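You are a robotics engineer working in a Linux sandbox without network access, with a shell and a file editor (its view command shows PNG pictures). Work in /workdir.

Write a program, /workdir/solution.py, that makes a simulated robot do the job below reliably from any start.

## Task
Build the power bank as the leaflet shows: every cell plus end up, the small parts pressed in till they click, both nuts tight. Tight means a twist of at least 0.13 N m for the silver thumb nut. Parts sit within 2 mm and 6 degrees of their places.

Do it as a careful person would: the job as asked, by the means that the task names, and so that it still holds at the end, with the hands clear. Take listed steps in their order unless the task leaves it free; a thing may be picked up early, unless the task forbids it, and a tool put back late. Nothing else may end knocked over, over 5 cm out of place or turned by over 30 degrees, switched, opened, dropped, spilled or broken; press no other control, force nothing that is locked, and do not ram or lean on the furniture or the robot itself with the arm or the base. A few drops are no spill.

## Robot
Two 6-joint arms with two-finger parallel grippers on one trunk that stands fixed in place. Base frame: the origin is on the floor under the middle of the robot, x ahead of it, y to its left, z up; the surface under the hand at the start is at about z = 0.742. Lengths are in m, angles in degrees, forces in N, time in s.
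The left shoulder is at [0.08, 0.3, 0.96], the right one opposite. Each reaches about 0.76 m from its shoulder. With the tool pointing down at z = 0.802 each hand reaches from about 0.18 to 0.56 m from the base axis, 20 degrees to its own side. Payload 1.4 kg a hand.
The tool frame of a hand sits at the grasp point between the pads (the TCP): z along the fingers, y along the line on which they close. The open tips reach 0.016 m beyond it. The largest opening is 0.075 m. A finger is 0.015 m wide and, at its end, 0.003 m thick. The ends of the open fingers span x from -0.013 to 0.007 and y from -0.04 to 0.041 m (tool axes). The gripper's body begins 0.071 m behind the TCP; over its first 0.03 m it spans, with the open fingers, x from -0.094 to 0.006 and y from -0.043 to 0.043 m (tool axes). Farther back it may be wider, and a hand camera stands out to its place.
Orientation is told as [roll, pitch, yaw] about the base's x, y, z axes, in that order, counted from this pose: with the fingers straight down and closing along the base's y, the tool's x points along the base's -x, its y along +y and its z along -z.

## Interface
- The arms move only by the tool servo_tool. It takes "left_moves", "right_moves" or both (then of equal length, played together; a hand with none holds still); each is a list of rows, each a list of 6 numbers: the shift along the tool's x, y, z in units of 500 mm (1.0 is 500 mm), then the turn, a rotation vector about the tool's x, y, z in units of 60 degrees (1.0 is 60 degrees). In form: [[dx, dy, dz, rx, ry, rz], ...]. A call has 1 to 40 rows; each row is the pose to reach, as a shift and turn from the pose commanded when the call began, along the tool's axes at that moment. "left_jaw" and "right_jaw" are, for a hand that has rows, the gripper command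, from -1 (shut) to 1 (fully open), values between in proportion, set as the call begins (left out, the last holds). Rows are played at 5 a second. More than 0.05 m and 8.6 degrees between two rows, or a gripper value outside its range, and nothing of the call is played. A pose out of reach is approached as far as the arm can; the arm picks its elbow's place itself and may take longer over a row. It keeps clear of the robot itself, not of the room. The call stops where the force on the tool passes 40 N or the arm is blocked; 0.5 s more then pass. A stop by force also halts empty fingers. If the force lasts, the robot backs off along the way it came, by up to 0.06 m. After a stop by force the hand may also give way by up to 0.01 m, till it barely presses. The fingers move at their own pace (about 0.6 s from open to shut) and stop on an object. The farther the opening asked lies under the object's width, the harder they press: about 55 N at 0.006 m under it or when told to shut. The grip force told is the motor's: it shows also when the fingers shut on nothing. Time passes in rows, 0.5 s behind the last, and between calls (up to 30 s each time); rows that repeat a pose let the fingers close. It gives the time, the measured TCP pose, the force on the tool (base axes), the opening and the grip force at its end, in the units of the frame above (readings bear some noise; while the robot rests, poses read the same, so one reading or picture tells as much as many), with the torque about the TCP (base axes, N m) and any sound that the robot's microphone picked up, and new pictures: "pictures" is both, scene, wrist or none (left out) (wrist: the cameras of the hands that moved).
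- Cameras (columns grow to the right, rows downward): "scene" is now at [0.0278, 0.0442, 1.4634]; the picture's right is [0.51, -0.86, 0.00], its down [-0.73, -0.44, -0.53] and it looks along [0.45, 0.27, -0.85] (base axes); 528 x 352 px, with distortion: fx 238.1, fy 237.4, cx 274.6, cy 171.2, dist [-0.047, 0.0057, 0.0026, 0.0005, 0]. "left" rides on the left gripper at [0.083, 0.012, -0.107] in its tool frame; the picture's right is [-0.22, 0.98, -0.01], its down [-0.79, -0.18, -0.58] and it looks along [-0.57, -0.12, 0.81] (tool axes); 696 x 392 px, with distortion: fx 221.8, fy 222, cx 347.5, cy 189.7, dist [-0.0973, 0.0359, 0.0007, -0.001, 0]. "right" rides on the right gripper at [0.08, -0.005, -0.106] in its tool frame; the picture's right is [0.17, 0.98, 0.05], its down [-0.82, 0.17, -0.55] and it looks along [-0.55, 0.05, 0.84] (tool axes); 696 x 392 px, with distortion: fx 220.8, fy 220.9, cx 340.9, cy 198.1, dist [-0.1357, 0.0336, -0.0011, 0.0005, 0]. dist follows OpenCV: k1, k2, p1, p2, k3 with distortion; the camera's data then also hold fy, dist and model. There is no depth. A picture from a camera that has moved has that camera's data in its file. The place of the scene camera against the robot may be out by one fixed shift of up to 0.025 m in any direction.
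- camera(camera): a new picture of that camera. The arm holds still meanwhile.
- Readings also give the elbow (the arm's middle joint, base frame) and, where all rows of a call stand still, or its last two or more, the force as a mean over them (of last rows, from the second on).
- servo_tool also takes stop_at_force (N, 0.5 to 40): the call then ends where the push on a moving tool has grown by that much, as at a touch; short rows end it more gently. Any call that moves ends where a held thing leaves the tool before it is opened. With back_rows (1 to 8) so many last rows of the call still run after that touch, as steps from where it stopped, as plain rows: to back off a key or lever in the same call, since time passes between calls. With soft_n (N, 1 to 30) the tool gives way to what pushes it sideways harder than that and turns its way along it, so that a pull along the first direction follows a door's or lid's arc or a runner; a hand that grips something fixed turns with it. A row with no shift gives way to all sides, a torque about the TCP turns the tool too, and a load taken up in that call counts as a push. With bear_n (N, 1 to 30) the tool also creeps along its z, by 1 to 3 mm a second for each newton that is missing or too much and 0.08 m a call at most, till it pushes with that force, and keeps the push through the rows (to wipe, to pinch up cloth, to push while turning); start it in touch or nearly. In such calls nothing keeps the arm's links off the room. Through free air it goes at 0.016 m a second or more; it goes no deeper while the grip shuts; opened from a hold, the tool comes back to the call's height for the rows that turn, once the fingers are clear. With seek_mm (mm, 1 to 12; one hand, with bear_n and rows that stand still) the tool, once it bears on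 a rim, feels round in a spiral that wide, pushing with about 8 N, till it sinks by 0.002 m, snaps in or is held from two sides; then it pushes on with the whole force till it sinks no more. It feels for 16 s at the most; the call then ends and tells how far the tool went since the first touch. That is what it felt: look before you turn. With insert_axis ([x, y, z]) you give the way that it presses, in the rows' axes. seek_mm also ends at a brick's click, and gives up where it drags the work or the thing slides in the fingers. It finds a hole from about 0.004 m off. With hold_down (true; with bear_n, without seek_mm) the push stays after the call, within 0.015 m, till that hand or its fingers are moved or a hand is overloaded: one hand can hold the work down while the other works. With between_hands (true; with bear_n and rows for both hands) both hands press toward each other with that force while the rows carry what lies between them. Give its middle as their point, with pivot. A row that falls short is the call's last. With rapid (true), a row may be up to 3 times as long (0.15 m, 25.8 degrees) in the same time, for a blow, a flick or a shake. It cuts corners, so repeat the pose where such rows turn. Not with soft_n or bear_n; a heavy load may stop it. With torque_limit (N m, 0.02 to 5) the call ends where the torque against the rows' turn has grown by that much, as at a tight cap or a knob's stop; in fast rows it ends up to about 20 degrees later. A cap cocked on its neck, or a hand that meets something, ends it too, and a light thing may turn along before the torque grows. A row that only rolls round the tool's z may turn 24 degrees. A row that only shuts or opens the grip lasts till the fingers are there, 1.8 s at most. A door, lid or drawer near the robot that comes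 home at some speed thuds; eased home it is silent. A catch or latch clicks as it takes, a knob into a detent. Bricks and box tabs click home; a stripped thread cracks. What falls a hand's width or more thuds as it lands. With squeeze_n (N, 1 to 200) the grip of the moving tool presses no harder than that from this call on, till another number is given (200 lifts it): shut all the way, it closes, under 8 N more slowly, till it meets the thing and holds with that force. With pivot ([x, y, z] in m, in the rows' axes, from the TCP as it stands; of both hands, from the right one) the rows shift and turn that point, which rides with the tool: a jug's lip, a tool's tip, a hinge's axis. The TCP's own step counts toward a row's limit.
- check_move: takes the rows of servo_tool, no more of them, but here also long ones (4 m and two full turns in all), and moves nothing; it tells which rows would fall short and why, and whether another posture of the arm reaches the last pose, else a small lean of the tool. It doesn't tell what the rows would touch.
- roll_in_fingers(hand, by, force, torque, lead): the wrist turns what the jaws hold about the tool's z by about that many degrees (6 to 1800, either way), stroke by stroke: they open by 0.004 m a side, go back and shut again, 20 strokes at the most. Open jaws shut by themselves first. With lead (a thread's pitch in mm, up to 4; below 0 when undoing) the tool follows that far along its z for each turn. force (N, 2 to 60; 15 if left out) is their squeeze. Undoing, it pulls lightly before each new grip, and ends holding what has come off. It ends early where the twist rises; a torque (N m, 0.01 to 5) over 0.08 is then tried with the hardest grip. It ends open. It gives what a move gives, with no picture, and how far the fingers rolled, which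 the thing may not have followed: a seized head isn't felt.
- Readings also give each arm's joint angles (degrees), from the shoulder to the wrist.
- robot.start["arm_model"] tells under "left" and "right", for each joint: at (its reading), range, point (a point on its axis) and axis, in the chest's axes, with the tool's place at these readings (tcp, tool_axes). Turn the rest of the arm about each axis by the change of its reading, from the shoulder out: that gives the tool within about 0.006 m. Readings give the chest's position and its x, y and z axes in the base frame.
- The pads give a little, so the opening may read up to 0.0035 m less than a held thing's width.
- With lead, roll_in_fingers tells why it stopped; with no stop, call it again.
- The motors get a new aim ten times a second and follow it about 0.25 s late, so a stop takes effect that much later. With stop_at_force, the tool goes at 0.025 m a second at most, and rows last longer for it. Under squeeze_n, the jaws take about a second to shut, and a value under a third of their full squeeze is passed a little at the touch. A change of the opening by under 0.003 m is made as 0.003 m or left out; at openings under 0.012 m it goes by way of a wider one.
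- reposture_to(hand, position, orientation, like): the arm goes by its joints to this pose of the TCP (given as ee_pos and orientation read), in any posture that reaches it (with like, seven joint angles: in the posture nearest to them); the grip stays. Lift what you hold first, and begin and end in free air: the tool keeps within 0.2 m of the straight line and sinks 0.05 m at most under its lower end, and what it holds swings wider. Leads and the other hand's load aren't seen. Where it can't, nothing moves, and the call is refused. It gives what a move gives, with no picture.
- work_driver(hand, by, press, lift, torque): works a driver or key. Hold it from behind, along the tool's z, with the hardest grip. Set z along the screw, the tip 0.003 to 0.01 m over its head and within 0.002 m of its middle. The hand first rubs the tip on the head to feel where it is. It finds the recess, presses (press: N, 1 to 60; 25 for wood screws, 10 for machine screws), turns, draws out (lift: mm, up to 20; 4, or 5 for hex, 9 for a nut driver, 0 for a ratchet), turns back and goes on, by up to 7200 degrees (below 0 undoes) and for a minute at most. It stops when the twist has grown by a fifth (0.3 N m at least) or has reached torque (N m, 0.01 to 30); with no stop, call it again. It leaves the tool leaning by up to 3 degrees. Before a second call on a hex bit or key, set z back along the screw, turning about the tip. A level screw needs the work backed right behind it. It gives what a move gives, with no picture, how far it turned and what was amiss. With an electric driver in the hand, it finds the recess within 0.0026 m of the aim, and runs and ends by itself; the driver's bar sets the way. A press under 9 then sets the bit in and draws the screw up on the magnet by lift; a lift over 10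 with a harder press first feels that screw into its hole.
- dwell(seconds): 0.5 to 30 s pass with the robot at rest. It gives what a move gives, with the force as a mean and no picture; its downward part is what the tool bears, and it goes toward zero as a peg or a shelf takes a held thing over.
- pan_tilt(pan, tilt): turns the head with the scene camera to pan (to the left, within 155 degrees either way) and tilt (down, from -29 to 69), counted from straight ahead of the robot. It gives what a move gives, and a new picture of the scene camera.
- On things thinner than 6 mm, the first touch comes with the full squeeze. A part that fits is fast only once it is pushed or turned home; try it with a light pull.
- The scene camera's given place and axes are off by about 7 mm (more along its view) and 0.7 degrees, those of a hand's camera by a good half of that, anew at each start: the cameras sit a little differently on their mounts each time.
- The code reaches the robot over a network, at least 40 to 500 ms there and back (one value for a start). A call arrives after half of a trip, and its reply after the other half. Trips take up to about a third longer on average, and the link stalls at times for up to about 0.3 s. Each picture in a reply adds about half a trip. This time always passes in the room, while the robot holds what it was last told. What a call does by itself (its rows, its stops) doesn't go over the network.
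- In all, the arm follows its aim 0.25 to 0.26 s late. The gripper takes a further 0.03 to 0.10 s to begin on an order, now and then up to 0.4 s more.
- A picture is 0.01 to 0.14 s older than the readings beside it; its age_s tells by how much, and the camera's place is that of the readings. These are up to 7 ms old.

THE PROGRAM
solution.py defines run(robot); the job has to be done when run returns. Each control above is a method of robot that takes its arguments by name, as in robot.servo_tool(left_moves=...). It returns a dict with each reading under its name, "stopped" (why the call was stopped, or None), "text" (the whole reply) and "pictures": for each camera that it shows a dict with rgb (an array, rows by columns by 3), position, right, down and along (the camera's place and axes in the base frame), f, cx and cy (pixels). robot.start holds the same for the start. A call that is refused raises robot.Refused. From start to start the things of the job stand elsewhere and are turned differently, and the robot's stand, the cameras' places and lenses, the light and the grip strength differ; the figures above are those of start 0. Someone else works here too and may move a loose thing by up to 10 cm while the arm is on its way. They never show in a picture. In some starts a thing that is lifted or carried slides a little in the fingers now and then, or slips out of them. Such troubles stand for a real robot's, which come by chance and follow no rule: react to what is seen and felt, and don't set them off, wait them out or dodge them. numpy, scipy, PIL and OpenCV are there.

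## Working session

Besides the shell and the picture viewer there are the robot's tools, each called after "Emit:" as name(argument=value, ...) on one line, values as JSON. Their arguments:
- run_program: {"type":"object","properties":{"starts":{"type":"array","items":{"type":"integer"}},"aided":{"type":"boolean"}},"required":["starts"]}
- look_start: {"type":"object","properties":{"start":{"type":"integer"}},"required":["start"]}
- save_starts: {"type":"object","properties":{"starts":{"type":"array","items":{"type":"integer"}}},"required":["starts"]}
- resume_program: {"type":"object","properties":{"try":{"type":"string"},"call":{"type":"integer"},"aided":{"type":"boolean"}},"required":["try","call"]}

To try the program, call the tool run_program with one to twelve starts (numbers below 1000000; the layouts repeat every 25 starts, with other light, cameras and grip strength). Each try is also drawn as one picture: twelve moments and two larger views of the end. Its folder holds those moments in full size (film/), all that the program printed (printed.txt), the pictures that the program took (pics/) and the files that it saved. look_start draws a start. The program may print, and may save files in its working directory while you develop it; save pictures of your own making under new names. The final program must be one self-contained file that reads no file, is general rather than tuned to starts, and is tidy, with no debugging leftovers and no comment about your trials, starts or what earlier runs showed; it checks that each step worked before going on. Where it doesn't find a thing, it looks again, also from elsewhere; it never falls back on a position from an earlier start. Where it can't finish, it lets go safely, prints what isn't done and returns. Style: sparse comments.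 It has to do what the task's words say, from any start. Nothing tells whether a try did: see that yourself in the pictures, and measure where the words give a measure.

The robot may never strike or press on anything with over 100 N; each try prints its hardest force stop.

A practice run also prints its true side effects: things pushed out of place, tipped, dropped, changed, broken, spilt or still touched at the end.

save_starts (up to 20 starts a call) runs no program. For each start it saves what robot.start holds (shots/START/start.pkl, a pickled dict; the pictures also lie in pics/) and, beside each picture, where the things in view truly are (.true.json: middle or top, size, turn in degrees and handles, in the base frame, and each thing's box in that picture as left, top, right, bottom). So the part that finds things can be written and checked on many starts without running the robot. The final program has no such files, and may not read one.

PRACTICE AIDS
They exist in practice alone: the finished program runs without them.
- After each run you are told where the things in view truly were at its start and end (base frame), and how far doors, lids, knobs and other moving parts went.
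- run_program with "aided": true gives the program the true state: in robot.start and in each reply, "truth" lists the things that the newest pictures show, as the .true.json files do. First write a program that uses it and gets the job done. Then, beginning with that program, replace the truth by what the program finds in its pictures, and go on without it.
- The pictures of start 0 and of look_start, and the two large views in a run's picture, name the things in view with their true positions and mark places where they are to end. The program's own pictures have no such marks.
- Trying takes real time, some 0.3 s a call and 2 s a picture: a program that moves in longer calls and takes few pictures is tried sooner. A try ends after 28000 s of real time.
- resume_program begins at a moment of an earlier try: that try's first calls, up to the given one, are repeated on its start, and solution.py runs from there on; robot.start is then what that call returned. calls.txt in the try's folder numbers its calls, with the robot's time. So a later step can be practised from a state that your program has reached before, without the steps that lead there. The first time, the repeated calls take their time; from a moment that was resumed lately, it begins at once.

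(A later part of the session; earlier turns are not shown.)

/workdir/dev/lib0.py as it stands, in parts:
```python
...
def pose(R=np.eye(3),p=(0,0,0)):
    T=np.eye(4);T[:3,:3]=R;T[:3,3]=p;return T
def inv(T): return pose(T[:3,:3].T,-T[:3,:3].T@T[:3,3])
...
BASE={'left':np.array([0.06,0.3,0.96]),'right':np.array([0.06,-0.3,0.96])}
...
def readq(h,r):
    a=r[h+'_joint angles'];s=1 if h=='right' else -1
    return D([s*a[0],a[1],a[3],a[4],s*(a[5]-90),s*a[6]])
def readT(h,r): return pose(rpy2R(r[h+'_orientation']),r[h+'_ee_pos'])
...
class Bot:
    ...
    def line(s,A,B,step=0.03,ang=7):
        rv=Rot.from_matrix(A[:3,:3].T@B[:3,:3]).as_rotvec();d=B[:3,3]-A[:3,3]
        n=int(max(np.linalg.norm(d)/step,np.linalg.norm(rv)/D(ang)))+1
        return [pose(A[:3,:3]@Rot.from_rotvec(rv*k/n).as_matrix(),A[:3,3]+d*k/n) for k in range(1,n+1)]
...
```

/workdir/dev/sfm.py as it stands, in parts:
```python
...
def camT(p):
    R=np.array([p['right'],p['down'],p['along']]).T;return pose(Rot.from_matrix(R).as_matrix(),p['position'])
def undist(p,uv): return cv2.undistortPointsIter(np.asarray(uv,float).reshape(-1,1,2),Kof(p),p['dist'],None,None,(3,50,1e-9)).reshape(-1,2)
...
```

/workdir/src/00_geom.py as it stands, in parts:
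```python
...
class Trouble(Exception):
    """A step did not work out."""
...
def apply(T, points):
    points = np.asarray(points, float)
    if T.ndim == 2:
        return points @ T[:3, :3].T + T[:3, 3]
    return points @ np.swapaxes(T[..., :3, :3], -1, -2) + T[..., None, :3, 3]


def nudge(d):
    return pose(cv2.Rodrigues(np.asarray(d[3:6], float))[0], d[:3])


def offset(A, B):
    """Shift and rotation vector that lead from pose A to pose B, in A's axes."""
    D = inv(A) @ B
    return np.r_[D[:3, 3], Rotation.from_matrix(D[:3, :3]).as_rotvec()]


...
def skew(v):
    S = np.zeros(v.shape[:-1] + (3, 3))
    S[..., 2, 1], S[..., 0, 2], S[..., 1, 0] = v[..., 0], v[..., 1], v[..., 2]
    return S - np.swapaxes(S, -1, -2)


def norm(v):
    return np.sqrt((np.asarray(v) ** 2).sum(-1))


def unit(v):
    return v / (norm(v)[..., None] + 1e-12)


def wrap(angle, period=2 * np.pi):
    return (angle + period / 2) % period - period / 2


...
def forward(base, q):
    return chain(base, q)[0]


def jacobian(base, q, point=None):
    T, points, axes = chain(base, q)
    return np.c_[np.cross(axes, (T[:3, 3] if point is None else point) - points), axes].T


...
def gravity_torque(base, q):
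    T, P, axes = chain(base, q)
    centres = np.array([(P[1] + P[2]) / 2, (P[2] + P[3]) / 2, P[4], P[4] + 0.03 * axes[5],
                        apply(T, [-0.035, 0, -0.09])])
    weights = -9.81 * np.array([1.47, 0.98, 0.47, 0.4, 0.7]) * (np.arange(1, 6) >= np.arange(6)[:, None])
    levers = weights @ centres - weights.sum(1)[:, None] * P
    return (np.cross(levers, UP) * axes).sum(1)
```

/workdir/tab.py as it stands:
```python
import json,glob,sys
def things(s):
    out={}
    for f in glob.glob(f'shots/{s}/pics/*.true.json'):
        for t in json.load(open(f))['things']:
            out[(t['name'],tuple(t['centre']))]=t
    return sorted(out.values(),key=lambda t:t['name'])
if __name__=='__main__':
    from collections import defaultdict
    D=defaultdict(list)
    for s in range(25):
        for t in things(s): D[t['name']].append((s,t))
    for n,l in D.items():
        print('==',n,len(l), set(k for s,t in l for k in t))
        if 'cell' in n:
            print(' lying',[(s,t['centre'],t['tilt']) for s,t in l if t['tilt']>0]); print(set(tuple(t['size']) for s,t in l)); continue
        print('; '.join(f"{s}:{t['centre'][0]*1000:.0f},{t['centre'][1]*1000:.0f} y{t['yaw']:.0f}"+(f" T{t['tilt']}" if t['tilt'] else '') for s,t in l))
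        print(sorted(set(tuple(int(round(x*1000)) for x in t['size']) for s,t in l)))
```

View /workdir/v/a.png

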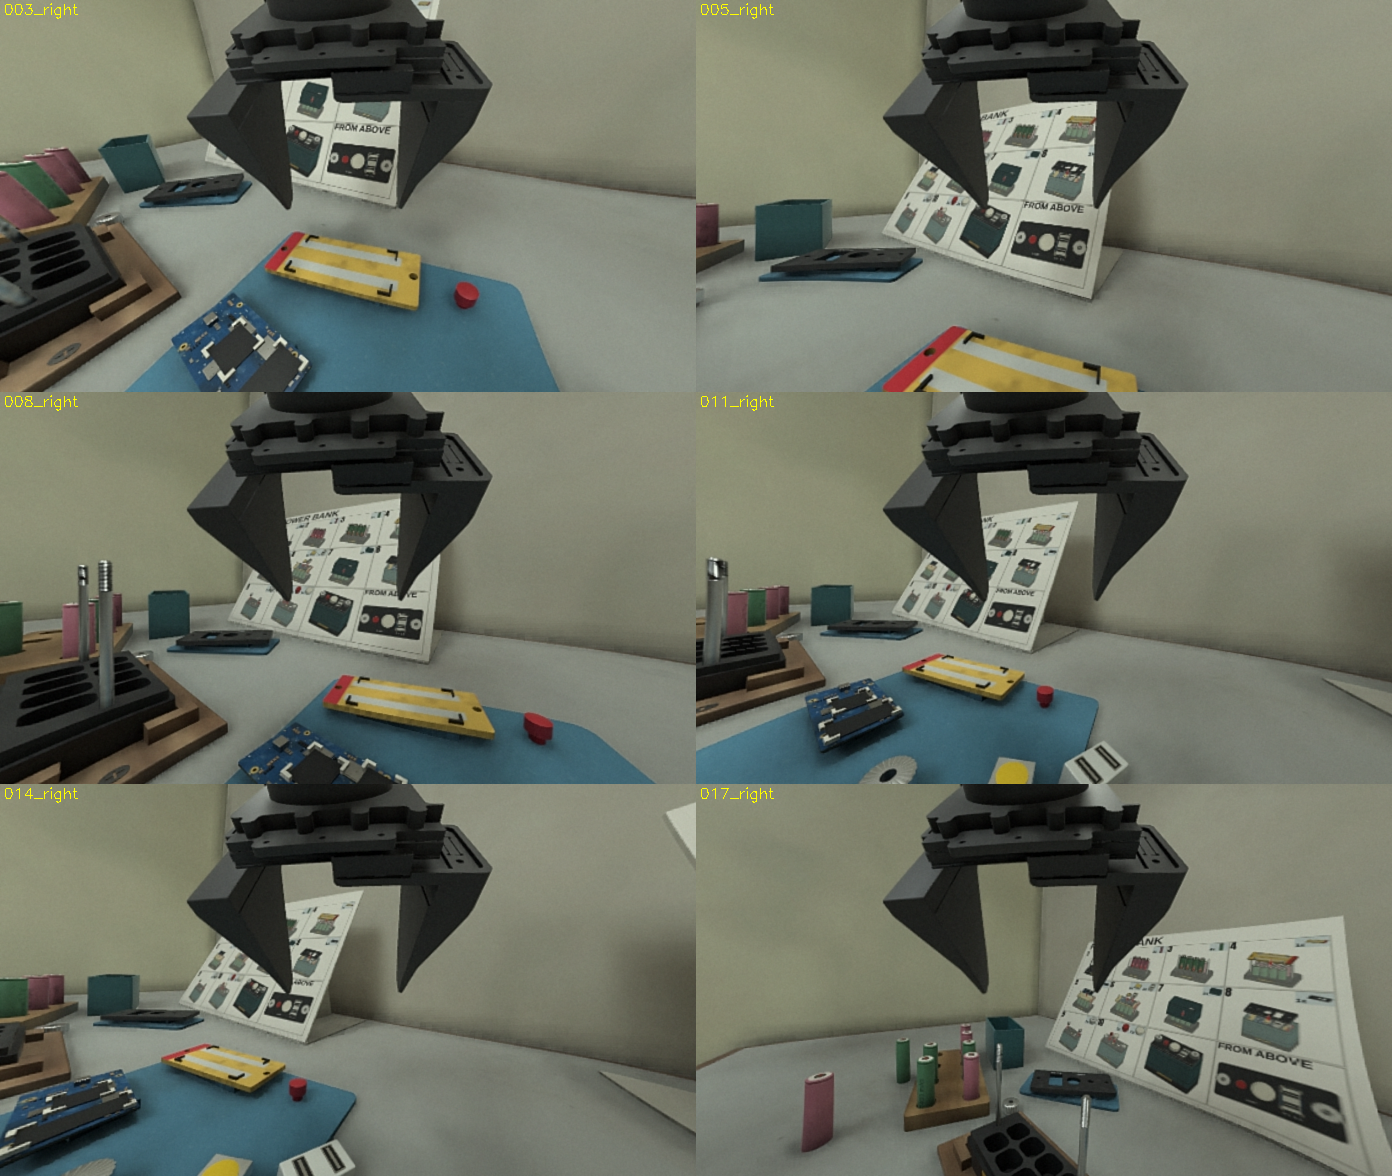

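```bash
cd /workdir && cat > src/10_view.py <<'EOF'


class Calibration:
    """Where a hand and its camera truly are for given joint readings."""

    PLAY = DEG * np.array([0.12, 0.05, 0.05, 0.08, 0.1, 0.1])
    FLOOR = np.diag(np.repeat([0.3 * MM, 0.04 * DEG], 3) ** 2)

    def __init__(self, base, mount):
        self.base, self.given_mount = base, mount
        # Per joint: offset, sag per newton metre, backlash. Then the camera's place on its bracket.
        self.prior = DEG * np.r_[np.zeros(6), 0, 0.05, 0.05, 0.3, 0.3, 0.3, np.zeros(3), np.full(3, 0.1), np.zeros(6)]
        self.spread = np.r_[DEG * np.r_[np.full(6, 3.0), np.repeat([0.03, 0.2], 3), np.repeat([0.01, 0.1], 3)],
                            np.repeat([3.5 * MM, 0.25 * DEG], 3)]
        self.values, self.cov = self.prior.copy(), np.diag(self.spread ** 2)

    @property
    def mount(self):
        return self.given_mount @ nudge(self.values[18:])

    def causes(self, q):
        load = gravity_torque(self.base, q + self.values[:6])
        return np.c_[np.eye(6), np.diag(load), np.diag(np.tanh(load / [1, 1, 1, 0.05, 0.05, 0.02]))]

    def error(self, q):
        return self.causes(q) @ self.values[:18]

    def camera(self, q):
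        """The camera's pose, its derivative by the values, and its scatter."""
        true = q + self.error(q)
        T = forward(self.base, true) @ self.mount
        J = np.kron(np.eye(2), T[:3, :3].T) @ jacobian(self.base, true, T[:3, 3])
        return T, np.c_[J @ self.causes(q), np.eye(6)], (J * self.PLAY ** 2) @ J.T + self.FLOOR


# ---------------------------------------------------------------- shape of a hand

# Sections through a finger along the tool's z: z, back x, front x, inner and outer y from the pad.
FINGER = MM * np.array([[16, -5, 6.5, 0, 2.5], [0, -20, 6.5, 0, 4.5], [-21, -40, 6.5, 0, 10],
                        [-31, -50, 6.5, 0, 13], [-44, -70, 6.5, 0, 17], [-52, -92, 6.5, 0, 19],
                        [-72, -92, 6.5, 0, 20]])
PALM = MM * np.array([[[-96, -45, -105], [8, 45, -70]], [[-75, -45, -72], [-10, 45, -60]],
                      [[-80, -36, -200], [-8, 36, -105]]])


def corners(low, high):
    return np.array(list(itertools.product(*zip(low, high))))


def hand_hulls(gap):
    hulls = [corners(*box) for box in PALM]
    for side in (-1, 1):
        rings = [corners((back, side * (gap / 2 + inner), z), (front, side * (gap / 2 + outer), z))[::2]
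                 for z, back, front, inner, outer in FINGER]
        hulls += [np.r_[a, b] for a, b in zip(rings, rings[1:])]
    return hulls


# ---------------------------------------------------------------- pictures

class Lens:
    def __init__(self, picture):
        self.f = np.array([picture["f"], picture.get("fy", picture["f"])])
        self.centre = np.array([picture["cx"], picture["cy"]])
        self.dist = [float(k) for k in picture.get("dist", np.zeros(5))]
        self.size = np.array(picture["rgb"].shape[1::-1])
        self.radii = np.linspace(1e-6, 4, 2000)
        self.bent = np.maximum.accumulate(self.radii * self.radial(self.radii ** 2))

    def radial(self, rr):
        k1, k2, _, _, k3 = self.dist
        return 1 + rr * (k1 + rr * (k2 + rr * k3))

    def project(self, points):
        depth = np.maximum(points[..., 2], 1e-4)
        x, y = points[..., 0] / depth, points[..., 1] / depth
        rr = np.minimum(x * x + y * y, 9)
        gain, (p1, p2) = self.radial(rr), self.dist[2:4]
        gain = gain + np.clip(2 * (p1 * y + p2 * x), -0.1, 0.1)
        uv = np.stack([x * gain + p2 * rr, y * gain + p1 * rr], -1) * self.f + self.centre
        return np.clip(uv, -9000, 9000)

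    def rays(self, uv):
        aim = (uv - self.centre) / self.f
        for _ in range(4):
            r = norm(aim)[..., None] + 1e-9
            rays = np.concatenate([aim * np.interp(r, self.bent, self.radii) / r, np.ones_like(r)], -1)
            aim = aim + (uv - self.project(rays)) / self.f
        return rays


def camera_pose(picture):
    R = np.array([picture["right"], picture["down"], picture["along"]], float).T
    return pose(Rotation.from_matrix(R).as_matrix(), picture["position"])


def sample(image, uv, mode=cv2.INTER_LINEAR):
    flat = np.asarray(uv, np.float32).reshape(-1, 2)
    grid = np.zeros((len(flat) // 1024 + 1, 1024, 2), np.float32)
    grid.reshape(-1, 2)[:len(flat)] = flat
    values = cv2.remap(image, grid, None, mode, borderMode=cv2.BORDER_REPLICATE)
    return values.reshape((-1,) + image.shape[2:])[:len(flat)].reshape(uv.shape[:-1] + image.shape[2:])


class View:
    def __init__(self, picture, calibration=None, q=None, gap=0.0):
        self.rgb = np.ascontiguousarray(picture["rgb"], np.uint8)
        self.lens, self.calibration, self.q, self.gap = Lens(picture), calibration, q, gap
        self.T = calibration.camera(q)[0] if calibration else camera_pose(picture)
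        self.mask_hand(9)

    @property
    def eye(self):
        return self.T[:3, 3]

    @property
    def tool(self):
        return self.T @ inv(self.calibration.mount)

    def mask_hand(self, margin=0):
        """Keeps for each pixel its distance from the own hand and from the picture's border."""
        free = np.zeros(self.rgb.shape[:2], np.uint8)
        free[1:-1, 1:-1] = 1
        for hull in hand_hulls(self.gap) if self.calibration else []:
            dense = (hull[:, None, None] + hull[:, None] + hull).reshape(-1, 3) / 3
            outline = cv2.convexHull(self.project(apply(self.tool, dense)).round().astype(np.int32))
            cv2.fillConvexPoly(free, outline, 0)
            cv2.polylines(free, [outline], True, 0, 2 * margin + 1)
        self.free = np.minimum(cv2.distanceTransform(free, cv2.DIST_L2, 3), 255).astype(np.uint8)

    def project(self, points):
        return self.lens.project((points - self.eye) @ self.T[:3, :3])

    def rays(self, uv):
        return self.lens.rays(np.asarray(uv, float)) @ self.T[:3, :3].T

    def on_level(self, uv, z):
        rays = self.rays(uv)
        return self.eye + rays * ((z - self.eye[2]) / np.minimum(rays[..., 2], -1e-3))[..., None]

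    def room(self, uv):
        return sample(self.free, uv, cv2.INTER_NEAREST)

    def grey(self, blur=0.6):
        return cv2.GaussianBlur(cv2.cvtColor(self.rgb, cv2.COLOR_RGB2GRAY).astype(np.float32), (0, 0), blur)

    def slopes(self, points, steps):
        """How far the pixels of the points move for each of the given small steps."""
        points = points[..., None, :]
        return self.project(points + steps / 2) - self.project(points - steps / 2)
EOF
cat > src/20_map.py <<'EOF'


# ---------------------------------------------------------------- landmarks

PATCH = np.array([(u, v) for v in range(-5, 6) for u in range(-5, 6) if u * u + v * v <= 29], np.float32)


def standardise(values):
    values = values - values.mean(-1, keepdims=True)
    return values / (np.sqrt(np.einsum("...k,...k", values, values))[..., None] + 1e-3)


def reprojection(T, points, rays):
    """Angular errors of sightings, and their derivatives by the camera's twist."""
    local = ((points - T[..., :3, 3])[:, None] @ T[..., :3, :3])[:, 0]
    local[:, 2] = np.maximum(local[:, 2], 0.02)
    flat = local[:, :2] / local[:, 2:]
    J = np.concatenate([np.tile(np.eye(2), (len(flat), 1, 1)), -flat[..., None]], 2) / local[:, 2:, None]
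    return flat - rays[:, :2], np.concatenate([-J, J @ skew(local)], 2)


def block_rows(blocks, columns, count):
    return sparse.bsr_matrix((blocks, columns, np.arange(len(blocks) + 1)),
                             shape=(len(blocks) * blocks.shape[1], count * blocks.shape[2]))


def adjust(views, points, sightings, tolerances):
    """Bundle adjustment of the views, the points and the calibration of both arms."""
    seen_in, seen, rays = sightings
    calibrations = list(dict.fromkeys(view.calibration for view in views))
    count, f = 6 * len(views), np.array([view.lens.f[0] for view in views])[seen_in]
    slots = {c: count + 24 * k + np.arange(24) for k, c in enumerate(calibrations)}
    for tolerance in tolerances:
        T = np.array([view.T for view in views])[seen_in]
        error, J = reprojection(T, points[seen], rays)
        pixels = norm(error) * f
        weight = (f / max(0.4, tolerance) / np.hypot(1, pixels / tolerance))[:, None]
        by_point = -J[..., :3] @ np.swapaxes(T[:, :3, :3], 1, 2) * weight[..., None]
        A, B = block_rows(J * weight[..., None], seen_in, len(views)), block_rows(by_point, seen, len(points))
        firmness = np.tile(1e3 * np.eye(3), (len(points), 1, 1))
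        np.add.at(firmness, seen, np.swapaxes(by_point, 1, 2) @ by_point)
        scatter = np.linalg.inv(firmness)
        V, W, r = block_rows(scatter, np.arange(len(points)), len(points)), A.T @ B, (error * weight).ravel()
        H = np.pad((A.T @ A - W @ V @ W.T).toarray(), (0, 24 * len(slots)))
        g = np.pad(A.T @ r - W @ (V @ (B.T @ r)), (0, 24 * len(slots)))
        for k, view in enumerate(views):
            expected, G, cov = view.calibration.camera(view.q)
            at, D = np.r_[6 * k + np.arange(6), slots[view.calibration]], np.c_[np.eye(6), -G]
            H[np.ix_(at, at)] += D.T @ np.linalg.solve(cov, D)
            g[at] += D.T @ np.linalg.solve(cov, offset(expected, view.T))
        for c, at in slots.items():
            H[at, at] += c.spread ** -2
            g[at] += (c.values - c.prior) / c.spread ** 2
        cov = np.linalg.inv(H)
        step = -cov @ g
        points = points - (V @ (B.T @ r + W.T @ step[:count])).reshape(-1, 3)
        for view, twist in zip(views, step[:count].reshape(-1, 6)):
            view.T = view.T @ nudge(twist)
        for c, at in slots.items():
            c.values, c.cov = c.values + step[at], cov[np.ix_(at, at)]
    return points, scatter, pixels


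def table_features(view, level):
    """SIFT features of the view as it would look from straight above."""
    height, pitch = view.eye[2] - level, 1.4 * MM
    span = np.arange(-1.9 * height, 1.9 * height, pitch)
    grid = np.stack(np.broadcast_arrays(span, span[:, None], -height), -1) + view.eye
    uv = view.project(grid)
    usable = ((view.room(uv) > 4) & (norm(grid - view.eye) < 2.15 * height)).astype(np.uint8)
    x, y, w, h = cv2.boundingRect(usable)
    crop = np.s_[y:y + h, x:x + w]
    flat = sample(cv2.cvtColor(view.rgb, cv2.COLOR_RGB2GRAY), uv[crop], cv2.INTER_CUBIC)
    flat = cv2.convertScaleAbs(flat, alpha=140 / max(np.median(flat[usable[crop] > 0]), 20))
    finder = cv2.SIFT_create(600, contrastThreshold=0.02, enable_precise_upscale=True)
    keys, codes = finder.detectAndCompute(flat, usable[crop])
    if len(keys) < 10:
        return None
    points = grid[y, x] + pitch * np.array([(*key.pt, 0) for key in keys])
    return points, unit(codes), np.array([key.angle for key in keys]) * DEG, view.lens.rays(view.project(points))


def rough_alignment(views):
    """Calibrates the arms from features on the table, and returns the table's height."""
    features = [table_features(view, TABLE_GUESS) for view in views]
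    seen_in, rays, points = [], [], []
    for (i, a), (j, b) in itertools.combinations([item for item in enumerate(features) if item[1]], 2):
        cost = 2 - 2 * a[1] @ b[1].T
        cost[(norm(a[0][:, None] - b[0]) > 0.14) | (abs(wrap(a[2][:, None] - b[2])) > 30 * DEG)] = 2
        best, ranked = cost.argmin(1), np.partition(cost, 1, axis=1)
        mine = np.flatnonzero((cost.argmin(0)[best] == np.arange(len(best)))
                              & (ranked[:, 0] < np.minimum(0.55 * ranked[:, 1], 0.15)))
        if len(mine) < 8:
            continue
        agree = cv2.estimateAffine2D(a[0][mine, :2] / MM, b[0][best[mine], :2] / MM, ransacReprojThreshold=8)[1]
        for k in mine[agree.ravel() > 0] if agree.sum() >= 8 else []:
            seen_in += [i, j]
            rays += [a[3][k], b[3][best[k]]]
            points.append((a[0][k] + b[0][best[k]]) / 2)
    if len(points) < 100:
        raise Trouble("the hand cameras see too little of the table")
    sightings = np.array(seen_in), np.arange(len(rays)) // 2, np.array(rays)
    points, _, pixels = adjust(views, np.array(points), sightings, (30, 15, 8, 4, 2, 1, 1, 0.5, 0.5, 0.5))
    heights = points[pixels[::2] < 0.7, 2]
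    return np.percentile(heights[abs(heights - TABLE_GUESS) < 0.035], 25)


class Landmarks:
    """Small flat patches of the room, by which each new picture is placed."""

    FIELDS = "points", "axes", "patches", "origins", "scatter"

    def __init__(self):
        self.points, self.axes, self.patches = np.zeros((0, 3)), np.zeros((0, 2, 3)), np.zeros((0, 3, len(PATCH)), "f")
        self.origins, self.scatter = np.zeros((0, 3)), np.zeros((0, 3, 3))

    def keep(self, chosen):
        for name in self.FIELDS:
            setattr(self, name, getattr(self, name)[chosen])

    def extend(self, view, others, normal, depths):
        """Adds the corners of the view that other views show on one of the planes normal . x = depth."""
        grey, free = view.grey(), (view.free > 7).astype(np.uint8)
        for u, v in view.project(self.points[self.comparable(view, 1.5, 35 * DEG)[0]]).astype(int):
            cv2.circle(free, (int(u), int(v)), 6, 0, -1)
        strength = cv2.cornerMinEigenVal(grey / np.median(grey), 5) * free
        v, u = np.nonzero((strength == cv2.dilate(strength, np.ones((7, 7)))) & (strength > 3e-4))
        uv = np.c_[u, v][np.argsort(-strength[v, u])[:250]].astype(np.float32)
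        rays = view.rays(uv[:, None] + [[0, 0], [1, 0], [0, 1]])
        steep = unit(rays[:, 0]) @ normal < -0.3
        uv, rays = uv[steep], rays[steep]
        spots = view.eye + (rays / (rays @ normal)[..., None])[:, None] * (depths - view.eye @ normal)[:, None, None]
        points, axes = spots[:, :, 0], spots[:, :, 1:] - spots[:, :, :1]
        around = uv[:, None] + PATCH
        patch, votes = standardise(sample(grey, around)), np.zeros(points.shape[:2])
        for other in others:
            at = other.project(points)
            k = (other.room(at) > 6) & (norm(unit(points - view.eye) - unit(points - other.eye)) > 0.08)
            grid = at[k][:, None].astype("f") + PATCH @ other.slopes(points[k], axes[k]).astype("f")
            likeness = np.einsum("nk,nk->n", standardise(sample(other.grey(), grid)), patch[np.nonzero(k)[0]])
            votes[k] += np.maximum(likeness - 0.75, 0)
        best = np.arange(len(uv)), votes.argmax(1)
        points, axes = points[best], axes[best]
        good = (votes[best] > 0.33) & (norm(points - view.eye) < 0.65)
        gradients = [standardise(sample(grey, around + d)) - standardise(sample(grey, around - d)) for d in np.eye(2) / 2]
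        new = (points, axes, np.stack([patch] + gradients, 1), np.tile(view.eye, (len(uv), 1)),
               np.tile(np.eye(3) * MM ** 2, (len(uv), 1, 1)))
        for name, values in zip(self.FIELDS, new):
            setattr(self, name, np.concatenate([getattr(self, name), values[good]]))

    def comparable(self, view, zoom, angle):
        uv, warp = view.project(self.points), view.slopes(self.points, self.axes)
        stretch = np.linalg.svd(warp, compute_uv=False)
        turn = norm(unit(self.origins - self.points) - unit(view.eye - self.points))
        k = np.flatnonzero((view.room(uv) > 2 + 5 * stretch[:, 0]) & (stretch[:, 0] < zoom) & (stretch[:, 1] > 0.5)
                           & (turn < angle))
        return k, uv[k], warp[k], stretch[k].mean(1)

    def match(self, view, reach=0):
        """The landmarks that the view shows, with their pixels and the uncertainty of these."""
        k, start, warp, zoom = self.comparable(view, 3.5, 65 * DEG)
        blurs = view.grey(), view.grey(1.3), view.grey(2.2)
        stack, level = np.concatenate(blurs), np.digitize(zoom, (1.4, 2.2))[:, None] * [0, len(view.rgb)]
        grid, (patch, gradients) = PATCH @ warp.astype("f"), np.split(self.patches[k], [1], axis=1)

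        def seen(at):
            return standardise(sample(stack, (at + level).astype("f")[:, None] + grid))

        shifts = 2.0 * np.array(list(itertools.product(range(-reach, reach + 1), repeat=2)))
        uv = start + shifts[np.argmax([(seen(start + d) * patch[:, 0]).sum(1) for d in shifts], axis=0)]
        softness = np.linalg.inv(gradients @ np.swapaxes(gradients, 1, 2) + 1e-4 * np.eye(2))
        for _ in range(7):
            step = (patch - seen(uv)[:, None]) @ np.swapaxes(gradients, 1, 2) @ softness
            uv = uv + (np.clip(step, -1, 1) @ warp)[:, 0]
        likeness = (seen(uv) * patch[:, 0]).sum(1)
        good = (likeness > 0.92) & (norm(uv - start) < 3 + 2 * reach)
        cov = np.swapaxes(warp, 1, 2) @ softness @ warp * (0.1 * (1.01 - likeness))[:, None, None] + 0.02 * np.eye(2)
        return k[good], uv[good], cov[good]

    def refine(self, views):
        found = [self.match(view) for view in views]
        seen_in = np.concatenate([np.full(len(k), i) for i, (k, _, _) in enumerate(found)])
        seen = np.concatenate([k for k, _, _ in found])
        rays = np.concatenate([view.lens.rays(uv) for view, (_, uv, _) in zip(views, found)])
        self.points, self.scatter, pixels = adjust(views, self.points, (seen_in, seen, rays), (1, 0.5, 0.3, 0.3))
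        close, total = (np.bincount(seen, w, len(self.points)) for w in (pixels < 0.5, None))
        self.keep((close >= 3) & (close >= 0.7 * total))
        trace("refine", len(self.points), len(seen), np.percentile(pixels, [50, 90]), np.bincount(seen_in))

    def place(self, view):
        """Sets the view's pose, and lets its arm's calibration learn from it."""
        c = view.calibration
        expected, G, play = c.camera(view.q)
        prior = np.linalg.inv(play + G @ c.cov @ G.T)
        view.T = expected
        for reach, tolerances in ((2, (12, 6, 3, 2)), (0, (2, 1.5, 1.5))):
            k, uv, cov = self.match(view, reach)
            points = self.points[k]
            J = np.swapaxes(view.slopes(points, MM * view.T[:3, :3].T), 1, 2) / MM
            by_point = J @ view.T[:3, :3].T
            whiten = np.linalg.inv(np.linalg.cholesky(cov + by_point @ self.scatter[k] @ np.swapaxes(by_point, 1, 2)))
            J = whiten @ np.concatenate([-J, J @ skew(apply(inv(view.T), points))], 2)
            for tolerance in tolerances:
                error = (whiten @ (view.project(points) - uv)[..., None])[..., 0]
                weight = 1 / (1 + (norm(error) / tolerance) ** 2)
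                A = (J * weight[:, None, None]).reshape(-1, 6)
                pull = A.T @ (error * weight[:, None]).ravel() + prior @ offset(expected, view.T)
                view.cov = np.linalg.inv(A.T @ A + prior)
                view.T = view.T @ nudge(-view.cov @ pull)
        view.support = weight.sum()
        if norm(view.q - c.last_lesson) > 8 * DEG:
            gain = c.cov @ G.T @ prior
            c.values = c.values + gain @ offset(expected, view.T)
            c.cov, c.last_lesson = c.cov - gain @ (G @ c.cov - view.cov @ gain.T), view.q
EOF
sed -i 's/        self.values, self.cov = self.prior.copy(), np.diag(self.spread \*\* 2)/&\n        self.last_lesson = np.zeros(6)/' src/10_view.py
cat > dev/env.py <<'EOF'
import sys,glob,time,pickle,os
os.environ['OMP_NUM_THREADS']=os.environ['OPENBLAS_NUM_THREADS']='1'
sys.path.insert(0,'/workdir/dev');sys.path.insert(0,'/workdir')
def trace(*a): print(*a)
for _f in sorted(glob.glob('/workdir/src/*.py')): exec(compile(open(_f).read(),_f,'exec'))
np.set_printoptions(precision=2,suppress=True,linewidth=200)
from data import load,gn,scatter
import lib0
def survey_views(run):
    L=load(run);cal={}
    for h in('left','right'):
        cal[h]=Calibration(lib0.BASE[h],inv(lib0.readT(h,L[0]))@camera_pose(L[0]['pictures'][h]))
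    V=[View(d['pictures'][h],cal[h],lib0.readq(h,d),d[h+'_finger_gap']) for d in L[1:] for h in d['pictures'] if h!='scene']
    return L,cal,V
EOF
cat > dev/t1.py <<'EOF'
from env import *
for s in map(int,sys.argv[1:]):
    L,cal,V=survey_views(f'/workdir/runs/010_start{s}');z0=min(t['foot_top_z'][0] for t in L[0]['truth'])
    t=time.time();z=rough_alignment(V);print(s,'z',round(z,4),z0,round(time.time()-t,1))
    v0={h:cal[h].values.copy() for h in cal}
    M=Landmarks()
    for v in V: M.extend(v,[o for o in V if o is not v],UP,z+np.arange(-0.012,0.03,0.002))
    print(len(M.points),round(time.time()-t,1));M.refine(V);M.refine(V);print(round(time.time()-t,1))
    for h in cal: c=cal[h];print(c.values[:6]/DEG,(c.values-v0[h])[:6]/DEG,c.values[18:21]/MM,c.values[21:]/DEG,np.sqrt(np.diag(c.cov))[18:21]/MM)
    print(np.histogram((M.points[:,2]-z0)/MM,np.arange(-6,24,1))[0])
EOF
python dev/t1.py 0 1 2
```

```text
0 z 0.7367 0.742 3.1
1661 4.5
refine 537 6141 [0.24 1.16] [280 137 115 247 397 516 357 538 196 327 259 263 208 366 245 313 380 230 480 287]
refine 478 2794 [0.2  0.54] [135  53  57  96 180 265 174 285 107 153  89 101  80 164 104 143 180  81 244 103]
4.9
[-1.22  0.34  0.2  -0.32 -0.74  0.95] [-0.61 -0.42 -0.93  1.19  0.26  0.13] [-0.92  1.85 -1.99] [ 0.1  -0.06 -0.02] [0.62 0.74 0.66]
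[-1.81  0.06  0.62  2.65 -0.84  4.95] [-0.25 -1.12  0.28  0.93 -0.05  0.14] [ 4.19  6.1  -2.75] [-0.06  0.1   0.05] [0.57 0.68 0.59]
[ 9 11  8  5  5  2  5  0  3  9 11 11 21 59 63 81 48 26  6  2  2  0  0  0  1  1  1  3 63]
1 z 0.74 0.733 2.7
1450 4.0
refine 507 4692 [0.2  0.94] [314 130 107 137 421 370 216 409 162 321 160 202 177 216 162 208 277 180 264 259]
refine 474 2266 [0.18 0.47] [183  55  57  67 207 194  91 224  79 175  78  97  83  76  71  90 123  69 123 124]
4.4
[ 0.12  0.28 -0.12  0.52 -0.36 -2.07] [ 0.37 -0.57  0.57 -0.1   0.14 -0.02] [-1.08  4.51  1.12] [-0.14  0.23  0.22] [0.63 0.79 0.63]
[ 0.46  0.11  0.22 -0.46  0.51 -1.34] [ 0.31 -0.09 -0.12  0.19  0.01  0.05] [ 5.35  1.28 13.9 ] [-0.19  0.07 -0.05] [0.56 0.74 0.57]
[ 4  8  0  3  3 13  7  4  1  2  5  3  2 13 32 52 49 56 39 37 34 16  1  4  2  2  1  2  1]
2 z 0.7381 0.731 3.2
1559 4.7
refine 539 6014 [0.23 1.16] [193 131 100 171 277 507 424 471 306 329 237 132 173 280 320 432 439 435 301 356]
refine 496 2809 [0.18 0.53] [ 78  39  42  55 143 259 208 236 158 170 102  50  82 113 130 201 223 208 137 175]
5.1
[1.76 0.36 0.16 0.65 0.73 0.76] [ 0.74 -1.24  1.85 -0.8  -0.1  -0.19] [1.48 3.47 3.37] [-0.26 -0.26 -0.23] [0.58 0.73 0.56]
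[ 1.18 -0.04 -0.02 -3.05 -1.71 -5.09] [ 0.7   1.   -1.26  0.33 -0.16 -0.31] [-2.57  3.26  2.32] [-0.4  -0.26 -0.22] [0.61 0.69 0.6 ]
[ 5 12  9  7  4  4  4  8  2  3  3  5  3 16 57 80 73 44 39 11  6  3  2  0  2  1  0  6  0]
```

```bash
cd /workdir && cat > dev/t2.py <<'EOF'
from env import *
s=int(sys.argv[1])
L,cal,V=survey_views(f'/workdir/runs/010_start{s}');z0=min(t['foot_top_z'][0] for t in L[0]['truth'])
z=rough_alignment(V)
M=Landmarks()
for v in V: M.extend(v,[o for o in V if o is not v],UP,z+np.arange(-0.012,0.03,0.002))
M.refine(V);M.refine(V)
ims=[]
for v in [V[i] for i in (4,7,12,15)]:
    im=v.rgb[...,::-1].copy();v.mask_hand(0);im[v.free==1]=(0,255,255)
    k,uv,cov=M.match(v)
    for a,p in zip(k,uv):
        h=(M.points[a,2]-z0)/MM;c=cv2.applyColorMap(np.uint8([[np.clip((h+5)*8,0,255)]]),cv2.COLORMAP_JET)[0,0].tolist();cv2.circle(im,tuple(p.round().astype(int).tolist()),2,c,-1)
    ims.append(im[::-1,::-1])
cv2.imwrite('v/a.png',np.vstack([np.hstack(ims[:2]),np.hstack(ims[2:])]))
EOF
python dev/t2.py 2
```

```text
refine 539 6014 [0.23 1.16] [193 131 100 171 277 507 424 471 306 329 237 132 173 280 320 432 439 435 301 356]
refine 496 2809 [0.18 0.53] [ 78  39  42  55 143 259 208 236 158 170 102  50  82 113 130 201 223 208 137 175]
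```

View /workdir/v/a.png

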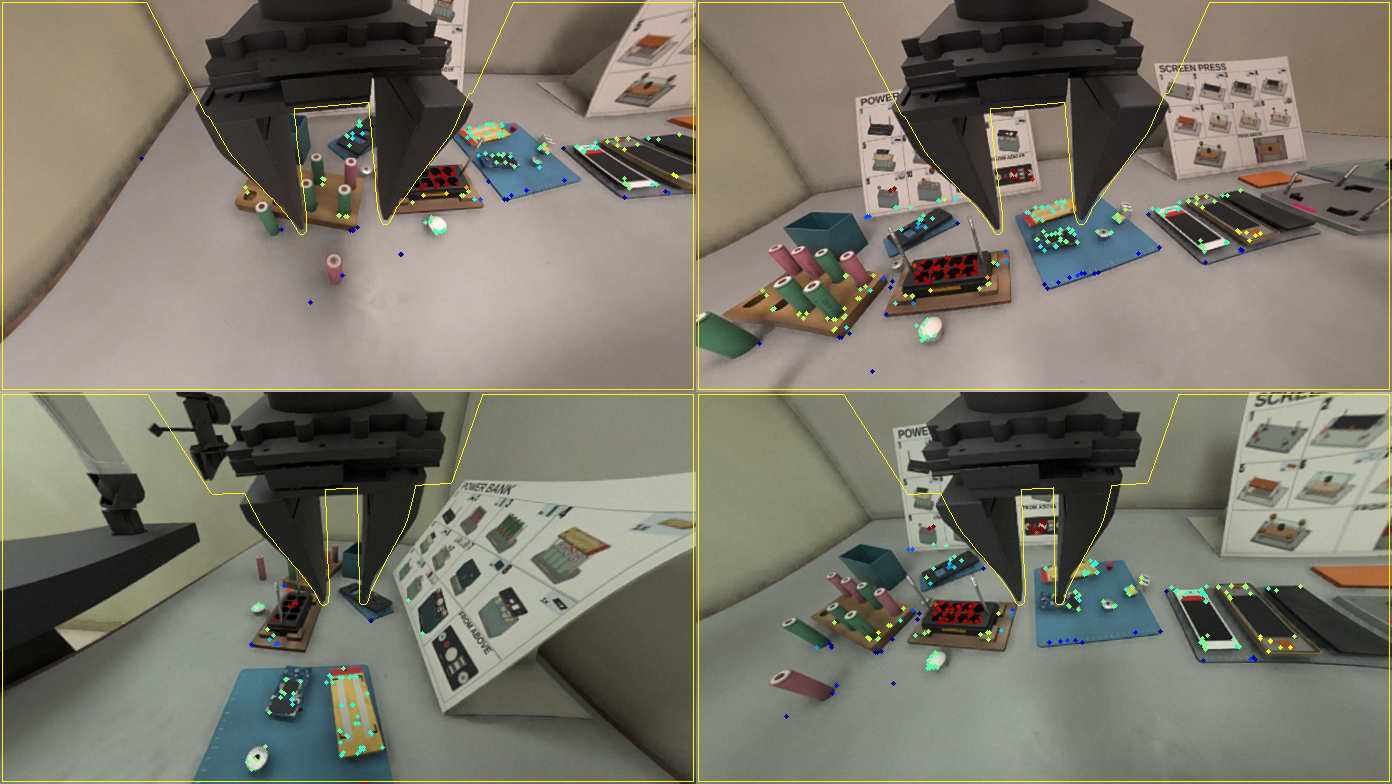

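```bash
cd /workdir && cat > dev/t1.py <<'EOF'
from env import *
for s in sys.argv[1:]:
    L,cal,V=survey_views(f'/workdir/runs/{s}');z0=min(t['foot_top_z'][0] for t in L[0]['truth'])
    t=time.time();z=rough_alignment([v for v in V if v.eye[2]>0.95][::2]);print(s,'z',round(z,4),z0,round(time.time()-t,1))
    for v in V: v.T=v.calibration.camera(v.q)[0]
    M=Landmarks()
    for rnd in range(2):
        for i,v in enumerate(V[::3]):
            O=sorted(V,key=lambda o:norm(o.eye-v.eye))[1:16]
            M.extend(v,O,UP,z+np.arange(-0.012,0.03,0.002))
            if rnd:
                n=rot(2,-10*DEG)@rot(1,-50*DEG)@UP;M.extend(v,O,n,n@[0.72,0,z]+np.arange(-0.08,0.08,0.003))
        M.refine(V);M.refine(V);print(round(time.time()-t,1))
    for h in cal: c=cal[h];sd=np.sqrt(np.diag(c.cov));print(h,c.values[:18]/DEG,c.values[18:21]/MM,c.values[21:]/DEG,'\n  sd',sd[:18]/DEG)
    print(np.histogram((M.points[:,2]-z0)/MM,np.arange(-6,24,1))[0])
    E=np.array([offset(v.calibration.camera(v.q)[0]@inv(v.calibration.mount),v.tool) for v in V]);print(E.std(0)/np.repeat([MM,DEG],3))
    P=M.points[(M.points[:,2]>z+0.04)&(M.points[:,1]>-0.2)];u,sv,vt=np.linalg.svd(P-P.mean(0));print(len(P),vt[2],sv/np.sqrt(len(P))/MM)
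EOF
python dev/t1.py 007_start2 007_start24 | cut -c1-200 | grep -v '^  *[0-9]'
```

```text
007_start2 z 0.7354 0.731 17.3
refine 775 34523 [0.3  1.56] [183 321 366 242 249 102 250 189  76 198 174 106 228 280 283 199 309 358 446 366 160 128 215 184 177 299 311 233 362 294 320 242 105 121 192  71 260 296 254 268 333 303 32
refine 667 26696 [0.19 0.61] [166 219 250 204 198 145 234 208 100 185 143  98 206 225 206 122 239 302 321 332 180 119 235 239 208 248 284 210 264 213 239 192 168  84 160  63 244 228 247 235 233 221 22
22.0
refine 2135 104551 [0.25 1.38] [ 729  660  807 1126  778  685  794  753  407  995  558  765 1336 1335 1377  394  963 1247 1251 1060  975 1039 1069 1125  876 1119 1035 1144 1274 1026 1244  866  628  41
refine 2068 65170 [0.16 0.47] [451 333 439 726 449 453 469 494 251 667 287 568 886 912 950 224 560 790 801 580 684 820 715 799 580 744 635 759 886 703 872 560 423 238 678 443 386 343 383 395 380 340 3
32.4
left [ 1.73  0.56 -0.11  0.65  0.81  0.82  0.    0.03  0.07  0.16  0.62  0.3   0.    0.   -0.    0.11  0.13  0.01] [1.71 2.9  4.08] [-0.23 -0.26 -0.24] 
  sd [0.03 0.1  0.14 0.07 0.04 0.25 0.03 0.01 0.03 0.05 0.13 0.2  0.01 0.01 0.01 0.03 0.04 0.03]
right [ 1.13  0.1   0.31 -3.34 -1.63 -5.04  0.    0.06  0.03  0.1   0.38  0.28  0.   -0.    0.    0.12  0.07  0.05] [-2.28  4.29  1.8 ] [-0.37 -0.23 -0.19] 
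  sd [0.03 0.09 0.16 0.08 0.04 0.25 0.03 0.01 0.03 0.06 0.13 0.2  0.01 0.01 0.01 0.03 0.03 0.03]
[ 22  18  18  39  47  10   8  10  19  17  18  31  56 127 115 141  99  87  38  10   9  10   5   6   7   6   6   5   3]
[0.71 0.77 0.76 0.08 0.09 0.14]
828 [ 0.84 -0.16 -0.52] [114.06  68.44   4.51]
007_start24 z 0.7364 0.746 16.7
refine 775 34816 [0.27 1.47] [236 248 207 425 339 158  70 166 104 150 497 268 316 344 218 209 256 314 287 111 180 215  89  99 223 205 255 231 211 168 452 276 314 334 167 111 286 292 301 299 303 254 27
refine 682 27192 [0.18 0.58] [150 162 111 328 295 204 112 206 131 136 364 185 218 256 127 111 166 216 189  97 150 158  56  69 157 115 211 242 136 126 306 167 271 264 232 104 218 232 220 207 210 192 20
21.6
refine 2050 88913 [0.22 1.26] [ 576  459  317  972  845  768  600  986  843  796 1086  852 1032 1068  364  377  993  985 1172  542  810  600  321  376  763  861  682  892  742  946 1090  880 1094 1022
refine 1973 60479 [0.16 0.47] [389 277 137 595 507 549 377 697 660 613 705 618 742 829 164 161 736 722 875 397 631 437 227 255 545 650 484 585 552 761 690 644 805 703 776 367 455 460 452 440 453 346 3
30.8
left [-1.58  0.02 -0.03 -1.37 -1.03 -1.77  0.    0.05  0.04  0.29  0.38  0.29  0.   -0.   -0.    0.06  0.07  0.05] [-2.78  3.79 -3.76] [-0.44  0.29  0.29] 
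  sd [0.03 0.09 0.16 0.07 0.04 0.25 0.03 0.01 0.03 0.05 0.12 0.2  0.01 0.01 0.01 0.03 0.03 0.03]
right [-1.23  0.55 -0.1   1.7   0.4   0.31  0.    0.04  0.04  0.18  0.09  0.3   0.    0.   -0.    0.14  0.08  0.08] [ 2.75  0.01 -0.45] [0.22 0.25 0.16] 
  sd [0.03 0.08 0.16 0.08 0.04 0.25 0.03 0.01 0.03 0.06 0.13 0.2  0.01 0.01 0.01 0.03 0.03 0.03]
[ 13  21  28  14  13  65  25   9  12  17  19  28  56 101 130 124 106  54  88  21  14  16   4   4   5   5  10   5   7]
[0.63 0.72 0.43 0.07 0.08 0.12]
728 [ 0.85 -0.03 -0.53] [97.37 56.92  6.75]
```

```bash
cd /workdir && sed -i 's/, np.bincount(seen_in))$/, np.bincount(seen_in).min())/' src/20_map.py && sed -i 's/0, 0.05, 0.05, 0.3, 0.3, 0.3, np.zeros(3), np.full(3, 0.1)/0, 0.05, 0.05, 0.2, 0.3, 0.3, np.zeros(3), 0.1, 0.08, 0.05/' src/10_view.py && cat >> dev/env.py <<'EOF'
def dense(s):
    L,cal,V=survey_views(f'/workdir/runs/{s}');f=f'/workdir/runs/{s}/dense.pkl'
    if not os.path.exists(f):
        z=rough_alignment([v for v in V if v.eye[2]>0.95][::2])
        for v in V: v.T=v.calibration.camera(v.q)[0]
        M=Landmarks()
        for rnd in range(2):
            for i,v in enumerate(V[rnd::2]):
                O=sorted(V,key=lambda o:norm(o.eye-v.eye))[1:16]
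                M.extend(v,O,UP,z+np.arange(-0.02,0.03,0.002))
                if rnd:
                    n=rot(2,-6*DEG)@rot(1,-58*DEG)@UP;M.extend(v,O,n,n@[0.72,0,z]+np.arange(-0.08,0.08,0.003))
            M.refine(V);M.refine(V)
        pickle.dump(([v.T for v in V],{h:cal[h].values for h in cal}),open(f,'wb'))
    Ts,vals=pickle.load(open(f,'rb'))
    for v,T in zip(V,Ts): v.T=T
    for h in cal: cal[h].values=vals[h]
    return L,cal,V
def ortho(V,T,w,h,res,n=12,minc=0.4,gamma=1.0):
    """median picture of the plane z=0 of frame T; x right, y up"""
    gx,gy=np.meshgrid(np.arange(-w/2,w/2,res),np.arange(h/2,-h/2,-res));G=apply(T,np.stack([gx,gy,0*gx],-1));c=T[:3,3]
    sc=[(unit(v.eye-c)@T[:3,2])/norm(v.eye-c)*((v.room(v.project(G[::20,::20]))>0).mean()>0.9)*(unit(v.eye-c)@T[:3,2]>minc) for v in V]
    S=[]
    for i in np.argsort(sc)[::-1][:n]:
        if sc[i]<=0 and S: break
        v=V[i];uv=v.project(G);a=sample(v.rgb,uv,cv2.INTER_CUBIC).astype('f')*(150/np.median(v.rgb[v.free>0][::20],0));a[v.room(uv)==0]=np.nan;S.append(a)
    return (255*np.clip(np.nan_to_num(np.nanmean(S,0))/255,0,1)**gamma).astype(np.uint8)[...,::-1].copy()
def ticks(im,res,step=5):
    H,W=im.shape[:2]
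    for k in range(-40,41):
        d=k*step*MM/res;l=9 if k%2==0 else 4
        for a,b in(((W/2+d,0),(W/2+d,l)),((W/2+d,H),(W/2+d,H-l)),((0,H/2+d),(l,H/2+d)),((W,H/2+d),(W-l,H/2+d))): cv2.line(im,tuple(int(round(x)) for x in a),tuple(int(round(x)) for x in b),(0,0,255) if k==0 else (0,255,255))
    return im
def sheet(ims,out,width=1500):
    x=y=hh=0;M=np.zeros((4000,width,3),np.uint8)
    for im in ims:
        h,w=im.shape[:2]
        if x+w>width: x,y,hh=0,y+hh+2,0
        M[y:y+h,x:x+w]=im;x+=w+2;hh=max(hh,h)
    cv2.imwrite(out,M[:y+hh])
EOF
cat > dev/t2.py <<'EOF'
from env import *
import warnings;warnings.simplefilter('ignore')
from tab import things
L,cal,V=dense('007_start2');dense('007_start24')
th={t['name']:t for t in things(2)};ims=[];r=0.2*MM
for n,w,h in(('black top plate',140,70),('yellow contact plate',140,70),('blue charge board',90,50),('square lamp chip',40,50),('silver thumb nut',40,50),('white port block',40,50)):
    t=th[n];T=pose(rot(2,t['yaw']*DEG),[*t['centre'][:2],t['foot_top_z'][1]-0.0085]);ims.append(ticks(ortho(V,T,w*MM,h*MM,r,gamma=0.7),r))
ims.append(ticks(ortho(V,pose(rot(2,-105*DEG),[0.488,0.043,0.731+0.024]),.2,.11,r,gamma=0.5),r))
sheet(ims,'v/a.png')
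EOF
python dev/t2.py
```

```text
refine 916 49308 [0.38 1.85] 48
refine 806 32148 [0.2  0.62] 6
refine 3060 134048 [0.23 1.31] 443
refine 2960 87652 [0.15 0.46] 285
refine 995 51347 [0.34 1.72] 127
refine 881 33116 [0.18 0.58] 78
refine 2933 121718 [0.22 1.31] 392
refine 2859 79010 [0.15 0.44] 240
```

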